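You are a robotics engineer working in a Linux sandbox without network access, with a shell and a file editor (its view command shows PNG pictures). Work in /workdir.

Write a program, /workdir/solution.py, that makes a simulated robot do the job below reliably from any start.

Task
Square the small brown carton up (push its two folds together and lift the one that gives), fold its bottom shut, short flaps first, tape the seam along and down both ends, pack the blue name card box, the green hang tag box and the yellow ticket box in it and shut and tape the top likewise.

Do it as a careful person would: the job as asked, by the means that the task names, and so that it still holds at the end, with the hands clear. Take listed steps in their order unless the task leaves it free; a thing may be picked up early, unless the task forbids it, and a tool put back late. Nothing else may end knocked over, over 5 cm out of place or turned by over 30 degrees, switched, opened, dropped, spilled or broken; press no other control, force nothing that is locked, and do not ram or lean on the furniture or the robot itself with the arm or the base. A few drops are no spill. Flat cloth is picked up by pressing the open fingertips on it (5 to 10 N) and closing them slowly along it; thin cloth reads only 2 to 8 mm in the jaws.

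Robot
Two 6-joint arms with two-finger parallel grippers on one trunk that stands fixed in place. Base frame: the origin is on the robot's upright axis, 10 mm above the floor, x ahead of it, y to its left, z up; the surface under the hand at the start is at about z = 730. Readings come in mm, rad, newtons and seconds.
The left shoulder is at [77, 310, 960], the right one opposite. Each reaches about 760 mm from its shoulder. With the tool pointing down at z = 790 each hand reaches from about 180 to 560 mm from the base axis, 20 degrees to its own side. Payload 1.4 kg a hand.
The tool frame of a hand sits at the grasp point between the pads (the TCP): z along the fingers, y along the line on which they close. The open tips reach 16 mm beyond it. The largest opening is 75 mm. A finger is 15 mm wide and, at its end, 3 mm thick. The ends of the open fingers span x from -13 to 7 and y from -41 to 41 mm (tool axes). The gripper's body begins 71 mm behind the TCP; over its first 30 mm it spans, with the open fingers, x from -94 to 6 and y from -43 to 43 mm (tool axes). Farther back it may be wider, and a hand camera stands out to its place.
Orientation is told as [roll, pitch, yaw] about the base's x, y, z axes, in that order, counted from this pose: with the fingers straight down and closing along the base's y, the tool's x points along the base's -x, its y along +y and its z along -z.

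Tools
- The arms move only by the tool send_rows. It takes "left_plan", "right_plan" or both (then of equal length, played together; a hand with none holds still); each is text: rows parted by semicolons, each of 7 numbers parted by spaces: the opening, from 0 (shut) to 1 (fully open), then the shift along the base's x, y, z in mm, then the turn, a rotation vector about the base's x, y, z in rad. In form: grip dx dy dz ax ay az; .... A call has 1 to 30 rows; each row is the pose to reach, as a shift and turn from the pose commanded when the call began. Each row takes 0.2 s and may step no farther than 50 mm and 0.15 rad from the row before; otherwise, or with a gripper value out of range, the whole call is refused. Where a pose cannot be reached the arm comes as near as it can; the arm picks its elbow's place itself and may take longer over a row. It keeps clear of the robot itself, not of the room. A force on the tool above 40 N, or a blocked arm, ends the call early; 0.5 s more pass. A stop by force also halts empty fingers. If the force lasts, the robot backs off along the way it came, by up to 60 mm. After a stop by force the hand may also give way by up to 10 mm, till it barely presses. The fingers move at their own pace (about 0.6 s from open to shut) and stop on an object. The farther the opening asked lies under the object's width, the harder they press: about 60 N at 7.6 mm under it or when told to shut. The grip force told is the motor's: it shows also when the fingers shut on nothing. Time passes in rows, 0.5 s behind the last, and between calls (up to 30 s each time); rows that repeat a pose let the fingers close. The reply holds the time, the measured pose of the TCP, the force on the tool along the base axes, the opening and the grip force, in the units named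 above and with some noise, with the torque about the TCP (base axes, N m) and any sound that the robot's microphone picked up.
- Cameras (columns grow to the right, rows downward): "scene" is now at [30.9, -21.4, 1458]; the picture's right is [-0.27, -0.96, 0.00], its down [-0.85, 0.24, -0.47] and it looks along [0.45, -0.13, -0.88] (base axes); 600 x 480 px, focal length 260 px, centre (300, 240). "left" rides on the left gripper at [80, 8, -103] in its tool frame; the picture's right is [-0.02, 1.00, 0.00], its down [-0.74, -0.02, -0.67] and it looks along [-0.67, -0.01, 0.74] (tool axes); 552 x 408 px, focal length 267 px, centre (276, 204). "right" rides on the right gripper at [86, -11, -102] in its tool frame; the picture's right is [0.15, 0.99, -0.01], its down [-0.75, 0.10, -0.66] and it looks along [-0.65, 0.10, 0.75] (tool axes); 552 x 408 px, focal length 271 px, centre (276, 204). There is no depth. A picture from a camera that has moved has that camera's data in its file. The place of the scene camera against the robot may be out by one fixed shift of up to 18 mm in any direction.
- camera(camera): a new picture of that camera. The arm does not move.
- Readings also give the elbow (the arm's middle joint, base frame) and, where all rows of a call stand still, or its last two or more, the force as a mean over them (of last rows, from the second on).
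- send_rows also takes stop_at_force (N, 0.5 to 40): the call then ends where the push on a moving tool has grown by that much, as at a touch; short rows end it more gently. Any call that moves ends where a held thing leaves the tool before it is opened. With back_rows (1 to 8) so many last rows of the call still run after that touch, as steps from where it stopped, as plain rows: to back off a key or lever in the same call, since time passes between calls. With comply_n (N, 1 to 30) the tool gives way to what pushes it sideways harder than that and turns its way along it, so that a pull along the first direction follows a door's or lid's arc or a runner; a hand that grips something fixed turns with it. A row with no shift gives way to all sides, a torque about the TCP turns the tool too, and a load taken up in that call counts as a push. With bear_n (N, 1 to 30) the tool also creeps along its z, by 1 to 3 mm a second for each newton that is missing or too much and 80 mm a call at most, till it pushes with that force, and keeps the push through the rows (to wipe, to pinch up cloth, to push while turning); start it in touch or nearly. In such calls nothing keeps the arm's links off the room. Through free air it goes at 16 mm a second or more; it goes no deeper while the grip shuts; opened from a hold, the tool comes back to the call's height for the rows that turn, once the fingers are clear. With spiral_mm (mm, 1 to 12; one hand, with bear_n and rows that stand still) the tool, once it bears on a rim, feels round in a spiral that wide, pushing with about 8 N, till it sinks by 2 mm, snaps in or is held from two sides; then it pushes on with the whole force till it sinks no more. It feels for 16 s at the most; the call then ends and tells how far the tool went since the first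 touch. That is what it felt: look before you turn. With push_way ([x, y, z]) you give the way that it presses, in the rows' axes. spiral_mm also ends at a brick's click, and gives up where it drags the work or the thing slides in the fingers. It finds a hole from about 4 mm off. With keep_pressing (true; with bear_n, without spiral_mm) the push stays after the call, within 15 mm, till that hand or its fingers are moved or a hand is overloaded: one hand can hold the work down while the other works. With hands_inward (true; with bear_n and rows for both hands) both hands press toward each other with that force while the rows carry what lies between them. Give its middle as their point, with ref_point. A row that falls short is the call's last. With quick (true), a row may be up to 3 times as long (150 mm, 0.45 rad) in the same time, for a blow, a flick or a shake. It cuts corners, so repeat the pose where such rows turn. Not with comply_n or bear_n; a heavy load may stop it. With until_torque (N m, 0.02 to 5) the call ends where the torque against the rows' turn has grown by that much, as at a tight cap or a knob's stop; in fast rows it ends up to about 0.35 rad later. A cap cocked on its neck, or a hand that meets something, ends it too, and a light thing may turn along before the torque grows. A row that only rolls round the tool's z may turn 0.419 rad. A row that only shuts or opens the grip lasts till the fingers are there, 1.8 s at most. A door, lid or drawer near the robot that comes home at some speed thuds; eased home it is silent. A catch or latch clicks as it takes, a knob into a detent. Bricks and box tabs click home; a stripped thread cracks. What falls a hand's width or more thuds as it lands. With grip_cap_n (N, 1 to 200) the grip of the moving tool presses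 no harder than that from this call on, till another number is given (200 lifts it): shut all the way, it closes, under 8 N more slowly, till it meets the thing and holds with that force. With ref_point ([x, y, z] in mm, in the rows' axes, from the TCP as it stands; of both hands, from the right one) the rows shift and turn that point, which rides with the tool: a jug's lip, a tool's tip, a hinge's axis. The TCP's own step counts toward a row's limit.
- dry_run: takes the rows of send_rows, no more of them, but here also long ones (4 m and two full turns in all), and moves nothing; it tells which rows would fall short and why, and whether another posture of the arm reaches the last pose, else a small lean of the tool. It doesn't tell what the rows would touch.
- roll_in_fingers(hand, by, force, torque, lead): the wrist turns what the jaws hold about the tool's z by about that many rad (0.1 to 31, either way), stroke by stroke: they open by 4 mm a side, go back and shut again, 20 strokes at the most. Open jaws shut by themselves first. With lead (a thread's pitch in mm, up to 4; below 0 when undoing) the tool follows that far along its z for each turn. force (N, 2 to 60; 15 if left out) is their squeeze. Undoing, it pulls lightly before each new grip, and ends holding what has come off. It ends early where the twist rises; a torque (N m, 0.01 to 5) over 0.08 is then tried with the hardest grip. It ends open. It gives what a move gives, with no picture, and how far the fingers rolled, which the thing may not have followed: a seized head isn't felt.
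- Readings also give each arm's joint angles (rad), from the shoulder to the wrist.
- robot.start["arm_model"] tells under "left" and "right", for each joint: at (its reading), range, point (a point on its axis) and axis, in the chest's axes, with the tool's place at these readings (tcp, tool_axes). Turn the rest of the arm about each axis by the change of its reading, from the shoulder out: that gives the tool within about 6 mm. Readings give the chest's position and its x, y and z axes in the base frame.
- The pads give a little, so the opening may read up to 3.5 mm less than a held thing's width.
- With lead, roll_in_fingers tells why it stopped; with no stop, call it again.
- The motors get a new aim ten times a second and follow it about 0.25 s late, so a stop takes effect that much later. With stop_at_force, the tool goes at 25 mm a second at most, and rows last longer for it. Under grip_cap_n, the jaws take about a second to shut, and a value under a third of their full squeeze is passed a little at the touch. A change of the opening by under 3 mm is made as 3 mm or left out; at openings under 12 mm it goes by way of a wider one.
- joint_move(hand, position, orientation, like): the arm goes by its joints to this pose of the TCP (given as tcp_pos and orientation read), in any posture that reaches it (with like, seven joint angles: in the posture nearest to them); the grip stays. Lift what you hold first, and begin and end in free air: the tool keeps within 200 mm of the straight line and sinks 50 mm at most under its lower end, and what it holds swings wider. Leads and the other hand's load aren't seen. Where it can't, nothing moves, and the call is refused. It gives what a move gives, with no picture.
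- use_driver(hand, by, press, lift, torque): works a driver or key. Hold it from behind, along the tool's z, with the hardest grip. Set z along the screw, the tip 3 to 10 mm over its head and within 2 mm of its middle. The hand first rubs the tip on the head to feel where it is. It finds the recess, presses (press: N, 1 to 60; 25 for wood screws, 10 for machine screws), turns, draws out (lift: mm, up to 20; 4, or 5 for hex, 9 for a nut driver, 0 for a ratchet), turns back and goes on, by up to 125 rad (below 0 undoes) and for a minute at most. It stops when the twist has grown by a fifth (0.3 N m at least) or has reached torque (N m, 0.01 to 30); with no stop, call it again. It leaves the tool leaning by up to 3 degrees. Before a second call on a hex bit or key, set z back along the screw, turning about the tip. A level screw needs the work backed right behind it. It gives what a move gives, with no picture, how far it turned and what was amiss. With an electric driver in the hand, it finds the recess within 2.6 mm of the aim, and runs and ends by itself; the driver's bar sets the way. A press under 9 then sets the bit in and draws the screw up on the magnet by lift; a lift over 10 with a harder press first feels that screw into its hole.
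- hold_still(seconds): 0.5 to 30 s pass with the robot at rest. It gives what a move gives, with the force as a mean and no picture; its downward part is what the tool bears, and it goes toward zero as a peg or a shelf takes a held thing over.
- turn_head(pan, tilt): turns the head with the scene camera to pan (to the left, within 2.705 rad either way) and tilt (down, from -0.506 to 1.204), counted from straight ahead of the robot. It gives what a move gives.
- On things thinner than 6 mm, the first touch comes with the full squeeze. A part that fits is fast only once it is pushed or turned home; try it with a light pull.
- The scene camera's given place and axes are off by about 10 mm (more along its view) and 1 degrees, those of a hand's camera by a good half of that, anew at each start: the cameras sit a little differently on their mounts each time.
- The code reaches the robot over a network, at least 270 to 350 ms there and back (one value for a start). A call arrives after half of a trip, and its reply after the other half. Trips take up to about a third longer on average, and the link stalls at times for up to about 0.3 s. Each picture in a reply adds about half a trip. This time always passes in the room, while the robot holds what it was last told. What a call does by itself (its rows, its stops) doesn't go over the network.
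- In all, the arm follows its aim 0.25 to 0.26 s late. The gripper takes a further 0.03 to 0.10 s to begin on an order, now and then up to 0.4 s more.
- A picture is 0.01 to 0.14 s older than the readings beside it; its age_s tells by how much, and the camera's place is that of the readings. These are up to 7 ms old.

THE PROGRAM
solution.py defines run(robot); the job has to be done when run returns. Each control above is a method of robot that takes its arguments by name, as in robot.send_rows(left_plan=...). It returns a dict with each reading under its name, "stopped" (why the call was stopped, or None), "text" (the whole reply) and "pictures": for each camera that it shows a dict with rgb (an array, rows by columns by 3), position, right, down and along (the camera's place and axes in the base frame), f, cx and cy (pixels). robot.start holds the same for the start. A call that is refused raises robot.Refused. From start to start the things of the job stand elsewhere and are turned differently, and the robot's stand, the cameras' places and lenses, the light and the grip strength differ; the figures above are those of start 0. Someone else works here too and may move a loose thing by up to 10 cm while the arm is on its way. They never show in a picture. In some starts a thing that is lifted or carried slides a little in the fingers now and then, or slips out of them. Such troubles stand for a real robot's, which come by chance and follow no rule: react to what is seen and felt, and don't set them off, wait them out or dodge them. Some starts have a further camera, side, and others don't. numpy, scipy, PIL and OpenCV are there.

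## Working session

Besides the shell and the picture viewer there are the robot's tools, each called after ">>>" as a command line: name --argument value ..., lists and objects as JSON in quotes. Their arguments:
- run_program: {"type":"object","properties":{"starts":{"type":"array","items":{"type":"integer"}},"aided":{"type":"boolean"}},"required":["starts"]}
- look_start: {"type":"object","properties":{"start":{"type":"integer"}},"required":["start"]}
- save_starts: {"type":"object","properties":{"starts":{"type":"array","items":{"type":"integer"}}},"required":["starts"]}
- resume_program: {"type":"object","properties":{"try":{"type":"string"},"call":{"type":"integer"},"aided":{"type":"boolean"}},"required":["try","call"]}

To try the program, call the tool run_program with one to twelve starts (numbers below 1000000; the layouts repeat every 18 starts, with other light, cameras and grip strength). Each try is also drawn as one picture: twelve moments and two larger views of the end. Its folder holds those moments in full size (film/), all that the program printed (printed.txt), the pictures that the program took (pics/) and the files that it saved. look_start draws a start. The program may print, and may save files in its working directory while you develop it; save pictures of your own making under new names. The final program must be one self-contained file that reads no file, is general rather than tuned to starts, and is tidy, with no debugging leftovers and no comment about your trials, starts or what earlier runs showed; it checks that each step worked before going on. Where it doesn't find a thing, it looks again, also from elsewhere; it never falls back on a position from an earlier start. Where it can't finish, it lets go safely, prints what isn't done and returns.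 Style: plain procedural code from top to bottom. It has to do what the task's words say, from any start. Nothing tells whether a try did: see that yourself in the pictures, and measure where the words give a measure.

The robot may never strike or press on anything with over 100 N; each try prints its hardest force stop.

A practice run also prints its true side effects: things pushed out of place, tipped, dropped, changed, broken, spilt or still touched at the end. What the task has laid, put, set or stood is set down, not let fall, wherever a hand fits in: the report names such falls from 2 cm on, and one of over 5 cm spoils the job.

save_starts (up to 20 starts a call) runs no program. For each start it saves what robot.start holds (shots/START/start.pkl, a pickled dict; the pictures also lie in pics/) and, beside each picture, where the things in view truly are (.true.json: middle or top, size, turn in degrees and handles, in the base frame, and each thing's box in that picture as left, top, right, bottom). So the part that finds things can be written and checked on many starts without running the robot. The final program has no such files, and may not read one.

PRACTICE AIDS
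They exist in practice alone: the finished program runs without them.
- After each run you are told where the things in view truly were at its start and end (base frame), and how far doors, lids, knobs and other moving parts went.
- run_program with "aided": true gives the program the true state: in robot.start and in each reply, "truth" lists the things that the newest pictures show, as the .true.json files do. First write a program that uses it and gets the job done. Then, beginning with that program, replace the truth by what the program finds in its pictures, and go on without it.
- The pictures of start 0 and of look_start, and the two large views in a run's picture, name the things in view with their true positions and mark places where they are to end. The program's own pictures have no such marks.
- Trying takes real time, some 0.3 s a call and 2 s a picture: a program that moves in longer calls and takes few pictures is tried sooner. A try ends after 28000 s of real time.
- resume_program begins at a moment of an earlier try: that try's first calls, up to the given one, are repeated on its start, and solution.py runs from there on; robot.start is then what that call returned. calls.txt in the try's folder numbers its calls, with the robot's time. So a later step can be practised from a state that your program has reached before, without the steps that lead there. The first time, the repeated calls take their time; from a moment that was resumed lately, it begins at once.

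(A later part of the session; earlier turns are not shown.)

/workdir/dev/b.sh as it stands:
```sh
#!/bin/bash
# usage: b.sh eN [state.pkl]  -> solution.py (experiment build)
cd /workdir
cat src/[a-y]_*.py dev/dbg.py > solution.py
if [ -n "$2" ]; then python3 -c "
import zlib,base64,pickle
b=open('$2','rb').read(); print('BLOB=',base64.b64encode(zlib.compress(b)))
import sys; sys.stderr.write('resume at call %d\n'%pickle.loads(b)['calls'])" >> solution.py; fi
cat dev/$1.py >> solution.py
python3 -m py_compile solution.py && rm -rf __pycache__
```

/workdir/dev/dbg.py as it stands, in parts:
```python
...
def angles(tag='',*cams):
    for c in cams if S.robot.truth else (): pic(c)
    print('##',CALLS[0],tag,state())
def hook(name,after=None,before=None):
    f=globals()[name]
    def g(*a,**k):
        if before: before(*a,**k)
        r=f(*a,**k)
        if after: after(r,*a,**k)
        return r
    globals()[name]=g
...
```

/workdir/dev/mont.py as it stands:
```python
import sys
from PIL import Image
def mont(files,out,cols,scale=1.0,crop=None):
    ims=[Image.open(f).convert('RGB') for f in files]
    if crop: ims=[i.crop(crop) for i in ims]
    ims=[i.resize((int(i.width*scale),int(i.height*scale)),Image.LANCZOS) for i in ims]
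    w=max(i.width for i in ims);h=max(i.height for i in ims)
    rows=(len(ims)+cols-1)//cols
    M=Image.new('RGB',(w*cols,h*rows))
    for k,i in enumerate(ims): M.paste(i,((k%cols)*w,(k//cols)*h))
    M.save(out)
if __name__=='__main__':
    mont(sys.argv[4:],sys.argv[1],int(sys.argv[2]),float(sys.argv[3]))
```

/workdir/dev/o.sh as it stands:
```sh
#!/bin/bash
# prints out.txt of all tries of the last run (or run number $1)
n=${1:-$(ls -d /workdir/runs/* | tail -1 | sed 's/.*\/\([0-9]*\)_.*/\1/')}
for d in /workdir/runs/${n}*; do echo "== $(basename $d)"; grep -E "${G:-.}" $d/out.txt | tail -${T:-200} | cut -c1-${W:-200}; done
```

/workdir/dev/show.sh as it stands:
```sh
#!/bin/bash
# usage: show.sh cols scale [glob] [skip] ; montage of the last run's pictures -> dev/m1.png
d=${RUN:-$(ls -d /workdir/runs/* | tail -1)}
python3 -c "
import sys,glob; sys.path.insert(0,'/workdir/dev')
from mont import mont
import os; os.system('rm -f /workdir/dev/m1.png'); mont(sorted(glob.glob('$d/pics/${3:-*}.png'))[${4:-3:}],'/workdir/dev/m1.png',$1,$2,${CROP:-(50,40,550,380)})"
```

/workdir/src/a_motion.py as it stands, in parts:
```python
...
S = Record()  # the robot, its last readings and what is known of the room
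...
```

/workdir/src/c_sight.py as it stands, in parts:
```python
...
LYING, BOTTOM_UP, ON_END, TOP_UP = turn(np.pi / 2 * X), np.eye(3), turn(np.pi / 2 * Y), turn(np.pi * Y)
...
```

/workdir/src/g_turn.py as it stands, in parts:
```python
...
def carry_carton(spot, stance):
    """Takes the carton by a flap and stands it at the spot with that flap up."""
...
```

>>> run_program --starts '[36,37,38,39,41,44]' --aided true

```text
start 36: the program ran to its end; ended at 527 s after 194 calls; force stops 0; side effects: none; picture: runs/068_start36/film.png
truly, at the start (base frame, mm): small brown carton middle [400.0, -184.0, 732.0], turned -114.0 degrees; blue name card box middle [371.0, 41.0, 749.0], turned -133.0 degrees; small brown carton inside top [364.0, -168.0, 804.0], turned -114.0 degrees; green hang tag box middle [456.0, 264.0, 749.0], turned -3.0 degrees; yellow ticket box middle [503.0, 59.0, 749.0], turned 29.0 degrees; small brown carton left bottom flap middle [345.0, -116.0, 738.0], turned to 0.0 degrees (shut 90.0, open 0.0); small brown carton front bottom flap middle [326.0, -151.0, 732.0], turned to 0.0 degrees (shut 90.0, open 0.0); small brown carton left wall middle [416.0, -147.0, 738.0], turned to 2.0 degrees (shut 90.0, open 0.0); small brown carton back bottom flap middle [270.0, -280.0, 741.0], turned to 0.0 degrees (shut 90.0, open 0.0); small brown carton left top flap middle [487.0, -178.0, 738.0], turned to 0.0 degrees (shut 90.0, open 0.0); small brown carton back wall middle [345.0, -312.0, 741.0], turned to 178.0 degrees (shut 90.0, open 0.0); small brown carton front top flap middle [475.0, -216.0, 732.0], turned to 0.0 degrees (shut 90.0, open 0.0); small brown carton back top flap middle [419.0, -345.0, 741.0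], turned to 0.0 degrees (shut 90.0, open 0.0); leaflet middle [718.0, -192.0, 863.0], turned -102.0 degrees
truly, at the end (base frame, mm): small brown carton middle [433.0, -60.0, 847.0], turned -6.0 degrees; blue name card box middle [335.0, 334.0, 749.0], turned 8.0 degrees; small brown carton inside top [441.0, 12.0, 886.0], turned -6.0 degrees; green hang tag box middle [456.0, 264.0, 749.0], turned -3.0 degrees; yellow ticket box middle [586.0, 343.0, 749.0], turned 6.0 degrees; red tape gun middle [520.0, -573.0, 759.0], turned 36.0 degrees
truly, parts that move: small brown carton left bottom flap turns from 90 (shut) to 0 (open) degrees: 0 at the start, 0 to 158.8 on the way, 88.6 at the end; small brown carton front bottom flap turns from 90 (shut) to 0 (open) degrees: 0 at the start, -3.6 to 90.1 on the way, 48.3 at the end; small brown carton left wall turns from 90 (shut) to 0 (open) degrees: 2 at the start, 2 to 135 on the way, 87.2 at the end; small brown carton back bottom flap turns from 90 (shut) to 0 (open) degrees: 0 at the start, -3.8 to 87.9 on the way, 45.8 at the end; small brown carton left top flap turns from 90 (shut) to 0 (open) degrees: 0 at the start, 0 to 0 on the way, 0 at the end; small brown carton back wall turns from 90 (shut) to 0 (open) degrees: 178 at the start, 45 to 178 on the way, 92.8 at the end; small brown carton front top flap turns from 90 (shut) to 0 (open) degrees: 0 at the start, 0 to 9.8 on the way, 2 at the end; small brown carton back top flap turns from 90 (shut) to 0 (open) degrees: 0 at the start, -3.9 to 0.6 on the way, -0.9 at the end

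start 37: the program ran to its end; ended at 537 s after 232 calls; force stops 0; side effects: small carton back bottom is still touched; small carton front bottom is still touched; order gun is still touched; picture: runs/068_start37/film.png
truly, at the start (base frame, mm): small brown carton middle [417.0, -110.0, 733.0], turned -74.0 degrees; blue name card box middle [674.0, 186.0, 747.0], turned -142.0 degrees; small brown carton inside top [379.0, -122.0, 805.0], turned -74.0 degrees; green hang tag box middle [417.0, 88.0, 747.0], turned -115.0 degrees; yellow ticket box middle [682.0, 11.0, 747.0], turned 146.0 degrees; small brown carton left bottom flap middle [331.0, -94.0, 740.0], turned to 0.0 degrees (shut 90.0, open 0.0); small brown carton front bottom flap middle [339.0, -134.0, 733.0], turned to 0.0 degrees (shut 90.0, open 0.0); small brown carton left wall middle [405.0, -72.0, 740.0], turned to 2.0 degrees (shut 90.0, open 0.0); small brown carton back bottom flap middle [378.0, -268.0, 742.0], turned to 0.0 degrees (shut 90.0, open 0.0); small brown carton left top flap middle [480.0, -50.0, 740.0], turned to 0.0 degrees (shut 90.0, open 0.0); small brown carton back wall middle [456.0, -245.0, 742.0], turned to 178.0 degrees (shut 90.0, open 0.0); small brown carton front top flap middle [495.0, -87.0, 733.0], turned to 0.0 degrees (shut 90.0, open 0.0); small brown carton back top flap middle [534.0, -222.0, 742.0], turned to 0.0 degrees (shut 90.0, open 0.0)
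truly, at the end (base frame, mm): blue name card box middle [674.0, 186.0, 747.0], turned -142.0 degrees; small brown carton inside top [475.0, -121.0, 888.0], turned -20.0 degrees; green hang tag box middle [441.0, 247.0, 747.0], turned -8.0 degrees; yellow ticket box middle [682.0, 11.0, 747.0], turned 146.0 degrees; small brown carton left bottom flap middle [406.0, -97.0, 890.0], turned to 90.1 degrees (shut 90.0, open 0.0); small brown carton back bottom flap middle [493.0, -89.0, 894.0], turned to 90.0 degrees (shut 90.0, open 0.0); small brown carton front bottom flap middle [463.0, -154.0, 893.0], turned to 90.4 degrees (shut 90.0, open 0.0); red tape gun middle [509.0, -135.0, 1057.0], turned -17.0 degrees; small brown carton left wall middle [373.0, -83.0, 848.0], turned to 87.4 degrees (shut 90.0, open 0.0); small brown carton back wall middle [505.0, -55.0, 848.0], turned to 92.6 degrees (shut 90.0, open 0.0); small brown carton left top flap middle [373.0, -83.0, 771.0], turned to 0.0 degrees (shut 90.0, open 0.0); leaflet middle [873.0, -154.0, 864.0], turned -88.0 degrees
truly, parts that move: small brown carton left bottom flap turns from 90 (shut) to 0 (open) degrees: 0 at the start, 0 to 159.5 on the way, 90.1 at the end; small brown carton front bottom flap turns from 90 (shut) to 0 (open) degrees: 0 at the start, -6 to 90.4 on the way, 90.4 at the end; small brown carton left wall turns from 90 (shut) to 0 (open) degrees: 2 at the start, 2 to 135 on the way, 87.4 at the end; small brown carton back bottom flap turns from 90 (shut) to 0 (open) degrees: 0 at the start, -5 to 90 on the way, 90 at the end; small brown carton left top flap turns from 90 (shut) to 0 (open) degrees: 0 at the start, 0 to 0 on the way, 0 at the end; small brown carton back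 wall turns from 90 (shut) to 0 (open) degrees: 178 at the start, 45 to 178 on the way, 92.6 at the end; small brown carton front top flap turns from 90 (shut) to 0 (open) degrees: 0 at the start, 0 to 12.2 on the way, 1.3 at the end; small brown carton back top flap turns from 90 (shut) to 0 (open) degrees: 0 at the start, -8.4 to 1.4 on the way, -0.1 at the end

start 38: the program ran to its end; ended at 460 s after 163 calls; force stops 0; side effects: small carton back bottom is still touched; picture: runs/068_start38/film.png
truly, at the start (base frame, mm): small brown carton middle [357.0, -120.0, 735.0], turned -75.0 degrees; blue name card box middle [359.0, 54.0, 750.0], turned -6.0 degrees; small brown carton inside top [319.0, -131.0, 807.0], turned -75.0 degrees; green hang tag box middle [301.0, 190.0, 750.0], turned 82.0 degrees; yellow ticket box middle [467.0, 122.0, 750.0], turned 165.0 degrees; small brown carton left bottom flap middle [272.0, -102.0, 742.0], turned to 0.0 degrees (shut 90.0, open 0.0); small brown carton front bottom flap middle [279.0, -142.0, 735.0], turned to 0.0 degrees (shut 90.0, open 0.0); small brown carton left wall middle [347.0, -82.0, 742.0], turned to 2.0 degrees (shut 90.0, open 0.0); small brown carton back bottom flap middle [316.0, -277.0, 744.0], turned to 0.0 degrees (shut 90.0, open 0.0); small brown carton back wall middle [394.0, -255.0, 744.0], turned to 178.0 degrees (shut 90.0, open 0.0); small brown carton left top flap middle [421.0, -61.0, 742.0], turned to 0.0 degrees (shut 90.0, open 0.0); small brown carton front top flap middle [436.0, -99.0, 735.0], turned to 0.0 degrees (shut 90.0, open 0.0); small brown carton back top flap middle [473.0, -234.0, 744.0], turned to 0.0 degrees (shut 90.0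, open 0.0); leaflet middle [680.0, -180.0, 866.0], turned -84.0 degrees
truly, at the end (base frame, mm): blue name card box middle [418.0, 372.0, 750.0], turned 13.0 degrees; small brown carton inside top [368.0, -11.0, 807.0], turned -120.0 degrees; green hang tag box middle [327.0, 274.0, 750.0], turned 176.0 degrees; yellow ticket box middle [486.0, 264.0, 750.0], turned 176.0 degrees; small brown carton back bottom flap middle [277.0, -87.0, 824.0], turned to 1.5 degrees (shut 90.0, open 0.0); small brown carton back wall middle [348.0, -127.0, 825.0], turned to 142.4 degrees (shut 90.0, open 0.0); small brown carton right bottom flap middle [253.0, -138.0, 778.0], turned to -0.3 degrees (shut 90.0, open 0.0); small brown carton back top flap middle [419.0, -167.0, 825.0], turned to 0.0 degrees (shut 90.0, open 0.0); small brown carton front bottom flap middle [332.0, 9.0, 736.0], turned to 1.3 degrees (shut 90.0, open 0.0); small brown carton left bottom flap middle [363.0, 56.0, 782.0], turned to 0.0 degrees (shut 90.0, open 0.0); small brown carton left wall middle [430.0, 18.0, 782.0], turned to 37.6 degrees (shut 90.0, open 0.0); small brown carton left top flap middle [498.0, -21.0, 782.0], turned to 0.0 degrees (shut 90.0, open 0.0); leaflet middle [683.0, -179.0, 866.0], turned -85.0 degrees
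truly, parts that move: small brown carton left bottom flap turns from 90 (shut) to 0 (open) degrees: 0 at the start, 0 to 0 on the way, 0 at the end; small brown carton front bottom flap turns from 90 (shut) to 0 (open) degrees: 0 at the start, 0 to 5.8 on the way, 1.3 at the end; small brown carton left wall turns from 90 (shut) to 0 (open) degrees: 2 at the start, 2 to 135 on the way, 37.6 at the end; small brown carton back bottom flap turns from 90 (shut) to 0 (open) degrees: 0 at the start, 0 to 6.3 on the way, 1.5 at the end; small brown carton back wall turns from 90 (shut) to 0 (open) degrees: 178 at the start, 45 to 178 on the way, 142.4 at the end; small brown carton left top flap turns from 90 (shut) to 0 (open) degrees: 0 at the start, 0 to 0 on the way, 0 at the end; small brown carton front top flap turns from 90 (shut) to 0 (open) degrees: 0 at the start, -0.4 to 0 on the way, 0 at the end; small brown carton back top flap turns from 90 (shut) to 0 (open) degrees: 0 at the start, 0 to 0 on the way, 0 at the end

start 39: the program ran to its end; ended at 822 s after 401 calls; force stops 0; side effects: order gun is still touched; small carton back bottom is still touched; picture: runs/068_start39/film.png
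truly, at the start (base frame, mm): small brown carton middle [438.0, -60.0, 740.0], turned 18.0 degrees; blue name card box middle [524.0, 152.0, 756.0], turned 93.0 degrees; small brown carton inside top [450.0, -98.0, 812.0], turned 18.0 degrees; green hang tag box middle [353.0, 124.0, 756.0], turned 104.0 degrees; yellow ticket box middle [678.0, 163.0, 756.0], turned -123.0 degrees; small brown carton left top flap middle [376.0, 1.0, 747.0], turned to 0.0 degrees (shut 90.0, open 0.0); small brown carton front top flap middle [413.0, 17.0, 740.0], turned to 0.0 degrees (shut 90.0, open 0.0); small brown carton left wall middle [400.0, -73.0, 747.0], turned to 2.0 degrees (shut 90.0, open 0.0); small brown carton back top flap middle [546.0, 60.0, 749.0], turned to 0.0 degrees (shut 90.0, open 0.0); small brown carton left bottom flap middle [424.0, -146.0, 747.0], turned to 0.0 degrees (shut 90.0, open 0.0); small brown carton front bottom flap middle [463.0, -138.0, 740.0], turned to 0.0 degrees (shut 90.0, open 0.0); small brown carton back wall middle [571.0, -17.0, 749.0], turned to 178.0 degrees (shut 90.0, open 0.0); small brown carton back bottom flap middle [596.0, -95.0, 749.0], turned to 0.0 degrees (shut 90.0, open 0.0)
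truly, at the end (base frame, mm): small brown carton middle [362.0, 4.0, 782.0], turned -26.0 degrees; small brown carton inside top [359.0, -4.0, 863.0], turned -26.0 degrees; yellow ticket box middle [678.0, 163.0, 756.0], turned -123.0 degrees; small brown carton front bottom flap middle [337.0, -48.0, 831.0], turned to 41.3 degrees (shut 90.0, open 0.0); red tape gun middle [434.0, -153.0, 1029.0], turned -40.0 degrees; small brown carton right bottom flap middle [428.0, -42.0, 866.0], turned to 86.7 degrees (shut 90.0, open 0.0); small brown carton left bottom flap middle [291.0, 24.0, 863.0], turned to 88.3 degrees (shut 90.0, open 0.0); small brown carton back bottom flap middle [359.0, -17.0, 946.0], turned to -1.3 degrees (shut 90.0, open 0.0); small brown carton right wall middle [478.0, -22.0, 848.0], turned to 87.5 degrees (shut 90.0, open 0.0); small brown carton left wall middle [277.0, 76.0, 848.0], turned to 87.5 degrees (shut 90.0, open 0.0); small brown carton back wall middle [392.0, 51.0, 914.0], turned to 92.5 degrees (shut 90.0, open 0.0); small brown carton front top flap middle [395.0, 72.0, 752.0], turned to 3.0 degrees (shut 90.0, open 0.0); small brown carton right top flap middle [508.0, 43.0, 818.0], turned to 1.1 degrees (shut 90.0, open 0.0); small brown carton left top flap middle [308.0, 140.0, 818.0], turned to 0.2 degrees (shut 90.0, open 0.0); small brown carton back top flap middle [424.0, 118.0, 882.0], turned to 1.0 degrees (shut 90.0, open 0.0)
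truly, parts that move: small brown carton left top flap turns from 90 (shut) to 0 (open) degrees: 0 at the start, 0 to 0.4 on the way, 0.2 at the end; small brown carton front top flap turns from 90 (shut) to 0 (open) degrees: 0 at the start, -0.7 to 6.7 on the way, 3 at the end; small brown carton left wall turns from 90 (shut) to 0 (open) degrees: 2 at the start, 2 to 135 on the way, 87.5 at the end; small brown carton back top flap turns from 90 (shut) to 0 (open) degrees: 0 at the start, -3.2 to 1.8 on the way, 1 at the end; small brown carton left bottom flap turns from 90 (shut) to 0 (open) degrees: 0 at the start, 0 to 157.5 on the way, 88.3 at the end; small brown carton front bottom flap turns from 90 (shut) to 0 (open) degrees: 0 at the start, -4.3 to 85.8 on the way, 41.3 at the end; small brown carton back wall turns from 90 (shut) to 0 (open) degrees: 178 at the start, 45 to 178 on the way, 92.5 at the end; small brown carton back bottom flap turns from 90 (shut) to 0 (open) degrees: 0 at the start, -4.4 to 14.8 on the way, -1.3 at the end

start 41: the program ran to its end; ended at 882 s after 418 calls; force stops 1, the hardest at 47 N; side effects: small carton back is still touched; order gun is still touched; small carton back bottom is still touched; small carton right bottom is still touched; picture: runs/068_start41/film.png
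truly, at the start (base frame, mm): small brown carton middle [422.0, -135.0, 738.0], turned -49.0 degrees; blue name card box middle [534.0, 209.0, 753.0], turned 8.0 degrees; small brown carton inside top [392.0, -161.0, 810.0], turned -49.0 degrees; green hang tag box middle [350.0, 74.0, 753.0], turned -4.0 degrees; yellow ticket box middle [378.0, 202.0, 753.0], turned 178.0 degrees; small brown carton left bottom flap middle [337.0, -155.0, 744.0], turned to 0.0 degrees (shut 90.0, open 0.0); small brown carton left wall middle [396.0, -105.0, 744.0], turned to 2.0 degrees (shut 90.0, open 0.0); small brown carton front bottom flap middle [360.0, -188.0, 738.0], turned to 0.0 degrees (shut 90.0, open 0.0); small brown carton left top flap middle [454.0, -54.0, 744.0], turned to 0.0 degrees (shut 90.0, open 0.0); small brown carton front top flap middle [483.0, -82.0, 738.0], turned to 0.0 degrees (shut 90.0, open 0.0); small brown carton back bottom flap middle [451.0, -294.0, 747.0], turned to 0.0 degrees (shut 90.0, open 0.0); small brown carton back wall middle [513.0, -241.0, 747.0], turned to 178.0 degrees (shut 90.0, open 0.0); small brown carton back top flap middle [575.0, -188.0, 747.0], turned to 0.0 degrees (shut 90.0, open 0.0)
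truly, at the end (base frame, mm): small brown carton middle [324.0, -3.0, 853.0], turned -3.0 degrees; blue name card box middle [540.0, 243.0, 753.0], turned -5.0 degrees; small brown carton inside top [328.0, 69.0, 892.0], turned -3.0 degrees; green hang tag box middle [325.0, 372.0, 753.0], turned 16.0 degrees; yellow ticket box middle [383.0, 263.0, 753.0], turned 174.0 degrees; small brown carton back bottom flap middle [337.0, 120.0, 928.0], turned to 35.1 degrees (shut 90.0, open 0.0); small brown carton back wall middle [338.0, 140.0, 853.0], turned to 92.6 degrees (shut 90.0, open 0.0); small brown carton right bottom flap middle [407.0, 66.0, 894.0], turned to 90.2 degrees (shut 90.0, open 0.0); red tape gun middle [444.0, 85.0, 1067.0], turned -8.0 degrees; small brown carton left bottom flap middle [255.0, 71.0, 896.0], turned to 87.9 degrees (shut 90.0, open 0.0); small brown carton back top flap middle [338.0, 140.0, 771.0], turned to 0.2 degrees (shut 90.0, open 0.0); small brown carton front bottom flap middle [324.0, -2.0, 934.0], turned to 2.4 degrees (shut 90.0, open 0.0); small brown carton left wall middle [219.0, 75.0, 853.0], turned to 87.4 degrees (shut 90.0, open 0.0); small brown carton right top flap middle [442.0, 62.0, 775.0], turned to 1.4 degrees (shut 90.0, open 0.0); small brown carton left top flap middle [219.0, 75.0, 775.0], turned to -0.0 degrees (shut 90.0, open 0.0)
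truly, parts that move: small brown carton left bottom flap turns from 90 (shut) to 0 (open) degrees: 0 at the start, 0 to 158.9 on the way, 87.9 at the end; small brown carton left wall turns from 90 (shut) to 0 (open) degrees: 2 at the start, 2 to 135 on the way, 87.4 at the end; small brown carton front bottom flap turns from 90 (shut) to 0 (open) degrees: 0 at the start, -3.2 to 15 on the way, 2.4 at the end; small brown carton left top flap turns from 90 (shut) to 0 (open) degrees: 0 at the start, 0 to 0 on the way, -0 at the end; small brown carton front top flap turns from 90 (shut) to 0 (open) degrees: 0 at the start, -2 to 6.9 on the way, 1.2 at the end; small brown carton back bottom flap turns from 90 (shut) to 0 (open) degrees: 0 at the start, -3.4 to 83.3 on the way, 35.1 at the end; small brown carton back wall turns from 90 (shut) to 0 (open) degrees: 178 at the start, 45 to 178 on the way, 92.6 at the end; small brown carton back top flap turns from 90 (shut) to 0 (open) degrees: 0 at the start, -2.7 to 5.2 on the way, 0.2 at the end

start 44: the program ran to its end; ended at 497 s after 175 calls; force stops 0; side effects: none; picture: runs/068_start44/film.png
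truly, at the start (base frame, mm): small brown carton middle [371.0, -106.0, 740.0], turned -82.0 degrees; blue name card box middle [249.0, 232.0, 756.0], turned -115.0 degrees; small brown carton inside top [332.0, -112.0, 811.0], turned -82.0 degrees; green hang tag box middle [436.0, 98.0, 756.0], turned 95.0 degrees; yellow ticket box middle [438.0, 277.0, 756.0], turned 11.0 degrees; small brown carton left bottom flap middle [288.0, -77.0, 746.0], turned to 0.0 degrees (shut 90.0, open 0.0); small brown carton left wall middle [365.0, -66.0, 746.0], turned to 2.0 degrees (shut 90.0, open 0.0); small brown carton front bottom flap middle [290.0, -118.0, 740.0], turned to 0.0 degrees (shut 90.0, open 0.0); small brown carton left top flap middle [442.0, -55.0, 746.0], turned to 0.0 degrees (shut 90.0, open 0.0); small brown carton front top flap middle [451.0, -94.0, 740.0], turned to 0.0 degrees (shut 90.0, open 0.0); small brown carton back bottom flap middle [310.0, -256.0, 749.0], turned to 0.0 degrees (shut 90.0, open 0.0); small brown carton back wall middle [391.0, -244.0, 749.0], turned to 178.0 degrees (shut 90.0, open 0.0); small brown carton back top flap middle [471.0, -233.0, 749.0], turned to 0.0 degrees (shut 90.0, open 0.0); leaflet middle [681.0, -78.0, 871.0], turned -79.0 degrees
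truly, at the end (base frame, mm): small brown carton middle [340.0, 35.0, 854.0], turned -91.0 degrees; blue name card box middle [249.0, 232.0, 756.0], turned -115.0 degrees; small brown carton inside top [412.0, 34.0, 894.0], turned -91.0 degrees; green hang tag box middle [580.0, 217.0, 756.0], turned 171.0 degrees; yellow ticket box middle [438.0, 277.0, 756.0], turned 11.0 degrees; red tape gun middle [468.0, -506.0, 767.0], turned 16.0 degrees; small brown carton left bottom flap middle [407.0, 115.0, 932.0], turned to 0.0 degrees (shut 90.0, open 0.0); small brown carton right bottom flap middle [402.0, -109.0, 932.0], turned to -0.4 degrees (shut 90.0, open 0.0); small brown carton left wall middle [407.0, 115.0, 854.0], turned to 63.5 degrees (shut 90.0, open 0.0)
truly, parts that move: small brown carton left bottom flap turns from 90 (shut) to 0 (open) degrees: 0 at the start, 0 to 0 on the way, 0 at the end; small brown carton left wall turns from 90 (shut) to 0 (open) degrees: 2 at the start, 2 to 135 on the way, 63.5 at the end; small brown carton front bottom flap turns from 90 (shut) to 0 (open) degrees: 0 at the start, 0 to 5.5 on the way, 1.2 at the end; small brown carton left top flap turns from 90 (shut) to 0 (open) degrees: 0 at the start, 0 to 0 on the way, 0 at the end; small brown carton front top flap turns from 90 (shut) to 0 (open) degrees: 0 at the start, -0.8 to 1.6 on the way, 1.5 at the end; small brown carton back bottom flap turns from 90 (shut) to 0 (open) degrees: 0 at the start, -2.3 to 5.6 on the way, 1.2 at the end; small brown carton back wall turns from 90 (shut) to 0 (open) degrees: 178 at the start, 45 to 178 on the way, 116.5 at the end; small brown carton back top flap turns from 90 (shut) to 0 (open) degrees: 0 at the start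, 0 to 0 on the way, 0 at the end
```

```bash
cd /workdir && T=7 dev/o.sh
```

```text
== 068_start36
GUN 177 (-72, 10, -1) 21.8
STEP 8 taping the bottom call 180 t 501.8 cpu 25
  meas 182 r tape ok 0.61 [513 -556] 31 off [1 4] -0 t0
  meas 185 r tape ok 0.48 [509 -559] 30 off [-3 1] -1 t0
NOTE 191 pick_gun<shut_and_tape ['stopped in row 6 (right hand): the held thing left the tool; the commanded pose is now the measured one']
FAILED 191 Failed('the tape gun is not in the hand') check_gun:1698<pick_gun:1718<shut_and_tape:1931<steps:2122<main:2207<run:2132
## 194 crash  C[433 -60 847] y-6 t90
== 068_start37
NOTE 225 travel<park ['left hand out of reach, approached as far as the arm can: row 1 (row 1: the arm would meet the other arm; short by 39.0 mm and 0.052 rad)']
REFUSED joint_move it found no way there; nothing moved
NOTE 227 travel<park ['left hand out of reach, approached as far as the arm can: row 1 (row 1: the arm would meet the other arm; short by 39.0 mm and 0.052 rad)']
REFUSED joint_move it found no way there; nothing moved
NOTE 229 travel<park ['left hand out of reach, approached as far as the arm can: row 1 (row 1: the arm would meet the other arm; short by 40.0 mm and 0.052 rad)']
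FAILED 229 Failed('the left arm is held up on its way') travel:437<park:445<tape_seam:1915<shut_and_tape:1933<steps:2122<main:2207<run:2132
## 232 crash  bb=90 fb=90 lb=90 sh=87
== 068_start38
NOTE 158 travel<carry_carton ["right hand out of reach, approached as far as the arm can: row 2 (row 2: the arm would meet the robot's body; short by 17.0 mm and 0.07 rad)"]
LIMIT 158 travel<carry_carton right [64 100 -1 17 32 75]
RELAX 160 right travel<carry_carton
NOTE 160 travel<carry_carton ["right hand out of reach, approached as far as the arm can: row 1 (row 1: the arm would meet the robot's body; short by 17.0 mm and 0.07 rad)"]
LIMIT 160 travel<carry_carton right [64 100 -1 17 32 75]
FAILED 160 Failed('the right arm is held up on its way') travel:437<carry_carton:1452<bring_carton:1506<stand_up:2032<steps:2122<main:2207<run:2132
## 163 crash  sh=38
== 068_start39
REFUSED joint_move it found no way there; nothing moved
NOTE 396 roll<land ['right hand out of reach, approached as far as the arm can: row 1 (row 1: the arm would meet the other arm; short by 31.0 mm and 0.105 rad)', 'the left forearm leant on something, 
  land False 396 f34,-110 86,-124 93,-132 99,-138 104,-138 110,-140 108,-133 97,-109 93,-85 86,-69 82,-59 75,-53 73,-73 80,-85 f30,-26 30,-26 30,-26 30,-26 30,-26 30,-26 | C[362 4 782] y-26 t23 fb=41 
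REFUSED joint_move it found no way there; nothing moved
NOTE 398 hop<tape_far_end ['right hand out of reach, approached as far as the arm can: row 1 (row 1: the arm would meet the other arm; short by 38.0 mm and 0.122 rad)', 'the left forearm leant on some
FAILED 398 Failed('the tape does not stick on the far end') tape_far_end:1884<tape_seam:1912<shut_and_tape:1933<steps:2122<main:2207<run:2132
## 401 crash  C[362 4 782] y-26 t23 fb=41 ft=3 lb=88 rb=87 sh=88
== 068_start41
RELAX 413 right roll<land
NOTE 413 roll<land ['right hand out of reach, approached as far as the arm can: row 2 (row 2: the arm would meet the other arm; short by 8.0 mm and 0.035 rad)']
  land False 413 f-20,-35 -13,-36 -19,-46 -19,-43 -18,-36 -19,-29 -19,-22 -18,-30 -18,-20 -18,-19 -17,-15 -17,-16 -18,-16 -17,-9 f-10,35 -13,27 -14,24 -14,20 -16,14 -18,11 | C[324 -3 853] y-3 t90 bb=3
RELAX 415 right hop<tape_far_end
NOTE 415 hop<tape_far_end ['right hand out of reach, approached as far as the arm can: row 6 (row 6: the arm would meet the other arm; short by 3.0 mm and 0.017 rad)']
FAILED 415 Failed('the tape does not stick on the far end') tape_far_end:1884<tape_seam:1912<shut_and_tape:1933<steps:2122<main:2207<run:2132
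## 418 crash  C[324 -3 853] y-3 t90 bb=35 fb=2 lb=88 rb=90 sh=87
== 068_start44
SEE 151 LYING [446 -154] yaw -93 sh 42 0.69 | C[446 -111 740] y-94 t0 bb=2 sh=44
CARRY_CARTON 151
SEE 162 LYING [452 -160] yaw -88 sh 40 0.67 | C[447 -116 740] y-88 t0 bb=2 sh=42
CARRY_CARTON 162
SEE 172 BOTTOM_UP [409 9] yaw -89 sh 63 0.53 | C[340 35 854] y-91 t90 sh=64
FAILED 172 Failed('the carton does not come to stand as it should') bring_carton:1513<stand_up:2032<steps:2122<main:2207<run:2132
## 175 crash  C[340 35 854] y-91 t90 sh=64
```

```bash
cd /workdir && for s in 38 44; do G='^(STEP [3-9]|SEE|RAISE|CARRY|NOTE|CAL)' W=170 T=26 dev/o.sh 068_start$s; done;  for s in 36 37; do G='^(STEP [3-9]|SEE|RAISE|CARRY|NOTE|CAL|##|  land|  top|T )' W=250 T=32 dev/o.sh 068_start$s | head -27; done
```

```text
== 068_start38
CAL 0.55 table 733.8 [-0 -0 -0 11 11 -2][3 -2 -0] [1 1 2 -12 -13 -14][-3 1 4]
SEE 81 LYING [373 -192] yaw -75 sh 2 0.74 | C[357 -120 735] y-75 t0 sh=2
SEE 89 LYING [392 -134] yaw -101 sh 2 0.76 | C[407 -61 735] y-100 t0 sh=2
STEP 3 squaring the carton up call 89 t 233.6 cpu 19
RAISE_FOLD 89
SEE 109 LYING [404 -85] yaw -101 sh 81 0.60 | C[405 -71 735] y-100 t0 sh=82
STEP 4 standing it bottom up call 109 t 299.1 cpu 20
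CARRY_CARTON 109
SEE 121 LYING [408 -106] yaw -105 sh 51 0.63 | C[421 -60 735] y-106 t0 bb=2 sh=53
CARRY_CARTON 121
SEE 132 LYING [412 -110] yaw -105 sh 49 0.64 | C[424 -62 735] y-105 t0 bb=2 sh=50
CARRY_CARTON 132
SEE 143 LYING [412 -114] yaw -104 sh 46 0.71 | C[424 -63 735] y-104 t0 bb=2 sh=47
CARRY_CARTON 143
SEE 155 LYING [393 -78] yaw -115 sh 45 0.67 | C[414 -28 735] y-115 t0 sh=46
CARRY_CARTON 155
NOTE 156 travel<carry_carton ["right hand out of reach, approached as far as the arm can: row 28 (row 28: the arm would meet the robot's body; short by 7.0 mm and 0.035 r
NOTE 158 travel<carry_carton ["right hand out of reach, approached as far as the arm can: row 2 (row 2: the arm would meet the robot's body; short by 17.0 mm and 0.07 rad
NOTE 160 travel<carry_carton ["right hand out of reach, approached as far as the arm can: row 1 (row 1: the arm would meet the robot's body; short by 17.0 mm and 0.07 rad
== 068_start44
CAL 0.53 table 740.5 [5 2 2 1 -4 28][4 4 5] [-2 -3 -1 -28 24 11][-6 2 4]
SEE 55 LYING [383 -168] yaw -82 sh 2 0.67 | C[371 -106 740] y-82 t0 sh=2
SEE 63 LYING [393 -144] yaw -102 sh 2 0.69 | C[406 -82 740] y-102 t0 sh=2
STEP 3 squaring the carton up call 63 t 154.8 cpu 14
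RAISE_FOLD 63
SEE 83 LYING [407 -91] yaw -102 sh 80 0.64 | C[408 -90 740] y-102 t0 sh=81
STEP 4 standing it bottom up call 83 t 218.3 cpu 16
CARRY_CARTON 83
SEE 95 LYING [420 -115] yaw -109 sh 53 0.67 | C[432 -81 740] y-109 t0 bb=2 sh=52
CARRY_CARTON 95
SEE 106 LYING [425 -121] yaw -106 sh 50 0.64 | C[436 -84 740] y-106 t0 bb=2 sh=50
CARRY_CARTON 106
SEE 118 LYING [429 -127] yaw -104 sh 47 0.74 | C[439 -88 740] y-105 t0 bb=2 sh=47
CARRY_CARTON 118
SEE 129 LYING [433 -137] yaw -102 sh 46 0.73 | C[442 -97 740] y-103 t0 bb=2 sh=46
CARRY_CARTON 129
SEE 140 LYING [440 -147] yaw -98 sh 44 0.70 | C[445 -106 740] y-98 t0 bb=2 sh=45
CARRY_CARTON 140
SEE 151 LYING [446 -154] yaw -93 sh 42 0.69 | C[446 -111 740] y-94 t0 bb=2 sh=44
CARRY_CARTON 151
SEE 162 LYING [452 -160] yaw -88 sh 40 0.67 | C[447 -116 740] y-88 t0 bb=2 sh=42
CARRY_CARTON 162
SEE 172 BOTTOM_UP [409 9] yaw -89 sh 63 0.53 | C[340 35 854] y-91 t90 sh=64
== 068_start36
CAL 0.55 table 733.4 [0 -4 3 9 14 -77][0 6 2] [1 0 2 -4 4 5][1 2 6]
T [441 24] [-5 6]
T [444 70] [-1 24]
SEE 76 LYING [368 -244] yaw -114 sh 2 0.78 | C[400 -184 732] y-114 t0 sh=2
SEE 84 LYING [407 -145] yaw -101 sh 2 0.71 | C[425 -79 732] y-101 t0 sh=2
STEP 3 squaring the carton up call 84 t 224.5 cpu 17
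RAISE_FOLD 84
SEE 104 LYING [421 -91] yaw -101 sh 80 0.61 | C[427 -87 732] y-101 t0 sh=82
STEP 4 standing it bottom up call 104 t 289.1 cpu 19
CARRY_CARTON 104
SEE 113 BOTTOM_UP [434 -10] yaw -85 sh 89 0.43 | C[362 -17 847] y-87 t90
CARRY_CARTON 113
SEE 122 BOTTOM_UP [419 22] yaw -90 sh 83 0.57 | C[349 27 847] y-90 t90 sh=84
STEP 5 folding the short bottom flaps call 122 t 352.4 cpu 21
## 138 pushed True [-2 1 -2][0 3 -4] [-2 -1 -4][0 -3 -4] C[347 25 847] y-91 t90 ft=2 lb=146 sh=86
SEE 143 BOTTOM_UP [419 18] yaw -94 sh 87 0.62 | C[349 23 847] y-93 t90 sh=87
STEP 6 folding the long bottom flaps call 143 t 396.3 cpu 22
CARRY_CARTON 143
SEE 151 BOTTOM_UP [438 25] yaw -4 sh 83 0.51 | C[435 -50 847] y-4 t90
## 163 pushed True [-3 13 -3][1 -4 -10] [-4 -4 -3][1 2 -8] C[434 -56 846] y-4 t90 bb=88 bt=-4 fb=90 ft=5 lb=90 sh=87
SEE 167 BOTTOM_UP [439 14] yaw -6 sh 83 0.64 | C[433 -60 847] y-6 t90
STEP 7 laying the tape gun ready call 167 t 470.6 cpu 23
STEP 8 taping the bottom call 180 t 501.8 cpu 25
NOTE 191 pick_gun<shut_and_tape ['stopped in row 6 (right hand): the held thing left the tool; the commanded pose is now the measured one']
## 194 crash  C[433 -60 847] y-6 t90
== 068_start37
CAL 0.52 table 733.1 [-0 -4 -5 17 9 37][-6 1 -4] [-0 2 5 8 13 -9][1 2 7]
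T [468 -11] [-9 6]
T [446 50] [-7 1]
SEE 55 LYING [426 -175] yaw -74 sh 2 0.74 | C[417 -110 733] y-74 t0 sh=2
SEE 63 LYING [426 -145] yaw -100 sh 2 0.66 | C[449 -80 733] y-100 t0 sh=2
STEP 3 squaring the carton up call 63 t 159.9 cpu 14
RAISE_FOLD 63
SEE 83 LYING [439 -96] yaw -100 sh 82 0.58 | C[449 -91 733] y-100 t0
STEP 4 standing it bottom up call 83 t 224.9 cpu 16
CARRY_CARTON 83
SEE 92 BOTTOM_UP [429 20] yaw -91 sh 80 0.53 | C[363 32 848] y-91 t90 sh=78
STEP 5 folding the short bottom flaps call 92 t 259.4 cpu 17
## 109 pushed True [-0 -2 -1][0 3 -4] [-5 -1 -2][0 -3 -3] C[362 25 848] y-93 t90 ft=2 lb=142 sh=87
SEE 114 BOTTOM_UP [430 16] yaw -95 sh 87 0.58 | C[365 24 848] y-94 t90 sh=87
STEP 6 folding the long bottom flaps call 114 t 304.4 cpu 17
CARRY_CARTON 114
SEE 123 BOTTOM_UP [469 -13] yaw -9 sh 83 0.50 | C[463 -86 848] y-10 t90
## 138 pushed True [4 14 2][1 -5 -16] [-5 -2 -3][1 2 -8] C[459 -103 847] y-10 t90 bb=66 bt=-8 fb=90 ft=12 lb=90 sh=87
SEE 142 BOTTOM_UP [470 -117] yaw -21 sh 83 0.59 | C[453 -186 848] y-20 t90 fb=48 lb=89
STEP 7 laying the tape gun ready call 142 t 385.7 cpu 19
STEP 8 taping the bottom call 156 t 415.3 cpu 21
## 182 pushed True [-6 12 -3][2 -3 -16] C[451 -188 848] y-20 t90 bb=88 fb=90 ft=2 lb=90 sh=88
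  land True 216 f-119,-54 -112,-57 -112,-51 -112,-50 -112,-44R -112,-41 -112,-37R -112,-32 -112,-27 -113,-28 -112,-22 -112,-19R f-81,10R -82,7R | C[451 -188 848] y-20 t90 bb=90 fb=90 lb=90 sh=87 [8 -6 1]
  top 221 -35,8RRR | C[451 -188 848] y-20 t90 bb=90 fb=90 lb=90 sh=87 [10 -7 0]
NOTE 223 tape_seam<shut_and_tape ['left hand out of reach, approached as far as the arm can: row 6 (row 6: the arm would meet the other arm; short by 6.0 mm and 0.017 rad)']
NOTE 225 travel<park ['left hand out of reach, approached as far as the arm can: row 1 (row 1: the arm would meet the other arm; short by 39.0 mm and 0.052 rad)']
```

```bash
cd /workdir && for s in 39 41; do G='^(STEP [3-9]|SEE|RAISE|NOTE|##)' W=170 T=2000 dev/o.sh 068_start$s | sed -n '/STEP 3/,/STEP 8/p'; done; cat > dev/e36.py <<'E'
def main(robot):
    VERB[0]=1
    hook('play',lambda *a,**k: angles('w %.1f'%S.now['right_width'],'right','scene'))
    carry_carton(S.folding,BOTTOM_UP)
E
dev/b.sh e36 runs/068_start44/state_04.pkl
```

```text
STEP 3 squaring the carton up call 95 t 244.7 cpu 17
RAISE_FOLD 95
SEE 116 LYING [432 -67] yaw -95 sh 81 0.76 | C[438 -59 740] y-94 t0
STEP 4 standing it bottom up call 116 t 310.0 cpu 19
SEE 127 BOTTOM_UP [417 13] yaw -90 sh 80 0.68 | C[348 25 855] y-88 t90 sh=82
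STEP 5 folding the short bottom flaps call 127 t 344.5 cpu 20
## 143 pushed True [-0 1 0][1 2 -5] [-3 2 -1][0 -3 -4] C[348 17 855] y-90 t90 ft=2 lb=148 sh=87
SEE 148 BOTTOM_UP [417 14] yaw -95 sh 90 0.67 | C[350 20 855] y-92 t90 lb=94 sh=87
STEP 6 folding the long bottom flaps call 148 t 387.4 cpu 20
SEE 157 BOTTOM_UP [433 16] yaw -7 sh 83 0.48 | C[427 -55 855] y-6 t90
## 172 pushed True [-8 11 -20][0 -1 -2] [-6 -4 -10][-0 -0 -4] C[419 -105 855] y-5 t90 bt=-2 fb=76 ft=2 lb=92 rb=88 sh=87
SEE 176 BOTTOM_UP [460 -169] yaw -37 sh 83 0.43 | C[420 -226 855] y-34 t90 fb=40 ft=2 lb=91 rb=88 sh=87
STEP 7 laying the tape gun ready call 176 t 465.5 cpu 22
STEP 8 taping the bottom call 193 t 502.6 cpu 24
STEP 3 squaring the carton up call 104 t 270.4 cpu 19
RAISE_FOLD 104
SEE 123 LYING [421 -83] yaw -93 sh 82 0.72 | C[416 -72 738] y-93 t0
STEP 4 standing it bottom up call 123 t 334.2 cpu 21
SEE 132 BOTTOM_UP [428 -1] yaw -89 sh 89 0.76 | C[351 1 853] y-89 t90 sh=90
STEP 5 folding the short bottom flaps call 132 t 367.0 cpu 22
SEE 140 BOTTOM_UP [420 25] yaw -90 sh 84 0.76 | C[342 34 853] y-89 t90 sh=84
## 156 pushed True [-2 0 -0][1 2 -5] [0 2 3][1 -3 -5] C[343 33 853] y-90 t90 lb=143 sh=87
SEE 161 BOTTOM_UP [426 27] yaw -94 sh 88 0.73 | C[349 36 853] y-94 t90 lb=93 sh=87
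STEP 6 folding the long bottom flaps call 161 t 437.5 cpu 23
SEE 171 BOTTOM_UP [430 23] yaw -7 sh 86 0.63 | C[412 -47 853] y-7 t90
## 183 pushed True [-3 7 -10][0 -2 -6] [-8 -13 -14][1 3 -2] C[412 3 853] y-12 t90 bb=83 bt=3 fb=3 lb=90 rb=90 sh=87
SEE 187 BOTTOM_UP [445 94] yaw 1 sh 86 0.70 | C[439 24 853] y2 t90 bb=42 lb=89 sh=87
STEP 7 laying the tape gun ready call 187 t 516.0 cpu 24
STEP 8 taping the bottom call 199 t 547.9 cpu 27resume at call 83
```

>>> resume_program --try "068_start44" --call 83 --aided true

```text
start 44: the program ran to its end; ended at 264 s after 32 calls; force stops 0; side effects: none; picture: runs/069_start44/film.png
truly, at the start (base frame, mm): small brown carton middle [371.0, -106.0, 740.0], turned -82.0 degrees; blue name card box middle [249.0, 232.0, 756.0], turned -115.0 degrees; small brown carton inside top [332.0, -112.0, 811.0], turned -82.0 degrees; green hang tag box middle [436.0, 98.0, 756.0], turned 95.0 degrees; yellow ticket box middle [438.0, 277.0, 756.0], turned 11.0 degrees; small brown carton left bottom flap middle [288.0, -77.0, 746.0], turned to 0.0 degrees (shut 90.0, open 0.0); small brown carton left wall middle [365.0, -66.0, 746.0], turned to 2.0 degrees (shut 90.0, open 0.0); small brown carton front bottom flap middle [290.0, -118.0, 740.0], turned to 0.0 degrees (shut 90.0, open 0.0); small brown carton left top flap middle [442.0, -55.0, 746.0], turned to 0.0 degrees (shut 90.0, open 0.0); small brown carton front top flap middle [451.0, -94.0, 740.0], turned to 0.0 degrees (shut 90.0, open 0.0); small brown carton back bottom flap middle [310.0, -256.0, 749.0], turned to 0.0 degrees (shut 90.0, open 0.0); small brown carton back wall middle [391.0, -244.0, 749.0], turned to 178.0 degrees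 (shut 90.0, open 0.0); small brown carton back top flap middle [471.0, -233.0, 749.0], turned to 0.0 degrees (shut 90.0, open 0.0); leaflet middle [681.0, -78.0, 871.0], turned -79.0 degrees
truly, at the end (base frame, mm): small brown carton middle [344.0, 24.0, 854.0], turned -91.0 degrees; blue name card box middle [249.0, 232.0, 756.0], turned -115.0 degrees; small brown carton inside top [415.0, 23.0, 894.0], turned -91.0 degrees; green hang tag box middle [580.0, 217.0, 756.0], turned 171.0 degrees; yellow ticket box middle [438.0, 277.0, 756.0], turned 11.0 degrees; red tape gun middle [468.0, -506.0, 767.0], turned 16.0 degrees; small brown carton left bottom flap middle [414.0, 116.0, 932.0], turned to 0.0 degrees (shut 90.0, open 0.0); small brown carton right bottom flap middle [411.0, -108.0, 932.0], turned to 0.0 degrees (shut 90.0, open 0.0); small brown carton left wall middle [414.0, 116.0, 854.0], turned to 74.1 degrees (shut 90.0, open 0.0)
truly, parts that move: small brown carton left bottom flap turns from 90 (shut) to 0 (open) degrees: 0 at the start, 0 to 0 on the way, 0 at the end; small brown carton left wall turns from 90 (shut) to 0 (open) degrees: 2 at the start, 2 to 135 on the way, 74.1 at the end; small brown carton front bottom flap turns from 90 (shut) to 0 (open) degrees: 0 at the start, 0 to 5 on the way, 0.7 at the end; small brown carton left top flap turns from 90 (shut) to 0 (open) degrees: 0 at the start, 0 to 0 on the way, 0 at the end; small brown carton front top flap turns from 90 (shut) to 0 (open) degrees: 0 at the start, 0 to 3.1 on the way, 0.9 at the end; small brown carton back bottom flap turns from 90 (shut) to 0 (open) degrees: 0 at the start, -11.1 to 5.1 on the way, -0.2 at the end; small brown carton back wall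 turns from 90 (shut) to 0 (open) degrees: 178 at the start, 45 to 178 on the way, 105.9 at the end; small brown carton back top flap turns from 90 (shut) to 0 (open) degrees: 0 at the start, 0 to 3.8 on the way, 1 at the end
```

```bash
cd /workdir && dev/o.sh;  CROP="(60,60,500,400)" dev/show.sh 4 0.8 '*_right' '-8:'
```

```text
== 069_start44
CARRY_CARTON 83
   85 l [292 -25 909] err [ 1.5 -5.6 10. ] F [-2 1 -0]
## 87 w 24.1 C[408 -90 743] y-102 t4 bb=4 fb=4 sh=79
   88 l [292 -25 909] err [ 0.6 -3.7  7.5] F [-1 2 -2]
## 90 w 24.1 C[407 -90 744] y-102 t5 bb=4 fb=5 sh=79
   91 l [292 -25 909] err [-0.8  0.5 -3.3] F [-2 3 -0]
## 93 w 24.1 C[408 -93 740] y-103 t0 sh=76
   94 l [292 -25 909] err [-2.   3.6 -7.6] F [-2 2 1]
## 96 w 24.1 C[408 -93 740] y-103 t0 sh=76
   97 l [319 -70 894] err [ -1.1   5.3 -10.4] F [2 -2 -2]
## 99 w 24.1 C[408 -93 740] y-103 t0 sh=76
   100 l [319 -70 908] err [ -2.5   6.3 -13.4] F [2 -2 -1]
## 102 w 24.1 C[408 -91 743] y-103 t4 bb=-11 ft=3 sh=74
   103 l [484 23 980] err [-6.5  4.1 -5.1] F [-1 1 2]
## 105 w 24.1 C[346 22 854] y-90 t83 bb=-2 sh=74
   106 l [484 23 951] err [-2.   2.9  6.2] F [1 -1 -2]
## 108 w 24.1 C[346 23 854] y-90 t90 bb=5 bt=4 sh=74
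   109 l [484 23 1011] err [-6.9  5.6 -5.9] F [-1 1 0]
## 111 w 24.1 C[344 24 854] y-91 t90 sh=74
   112 l [260 487 1036] err [ 1.3  0.2 -0.3] F [-1 -0 1]
## 114 w 24.1 C[344 24 854] y-91 t90 sh=74
SEE 115 BOTTOM_UP [416 9] yaw -89 sh 74 0.62 | C[344 24 854] y-91 t90 sh=74
```

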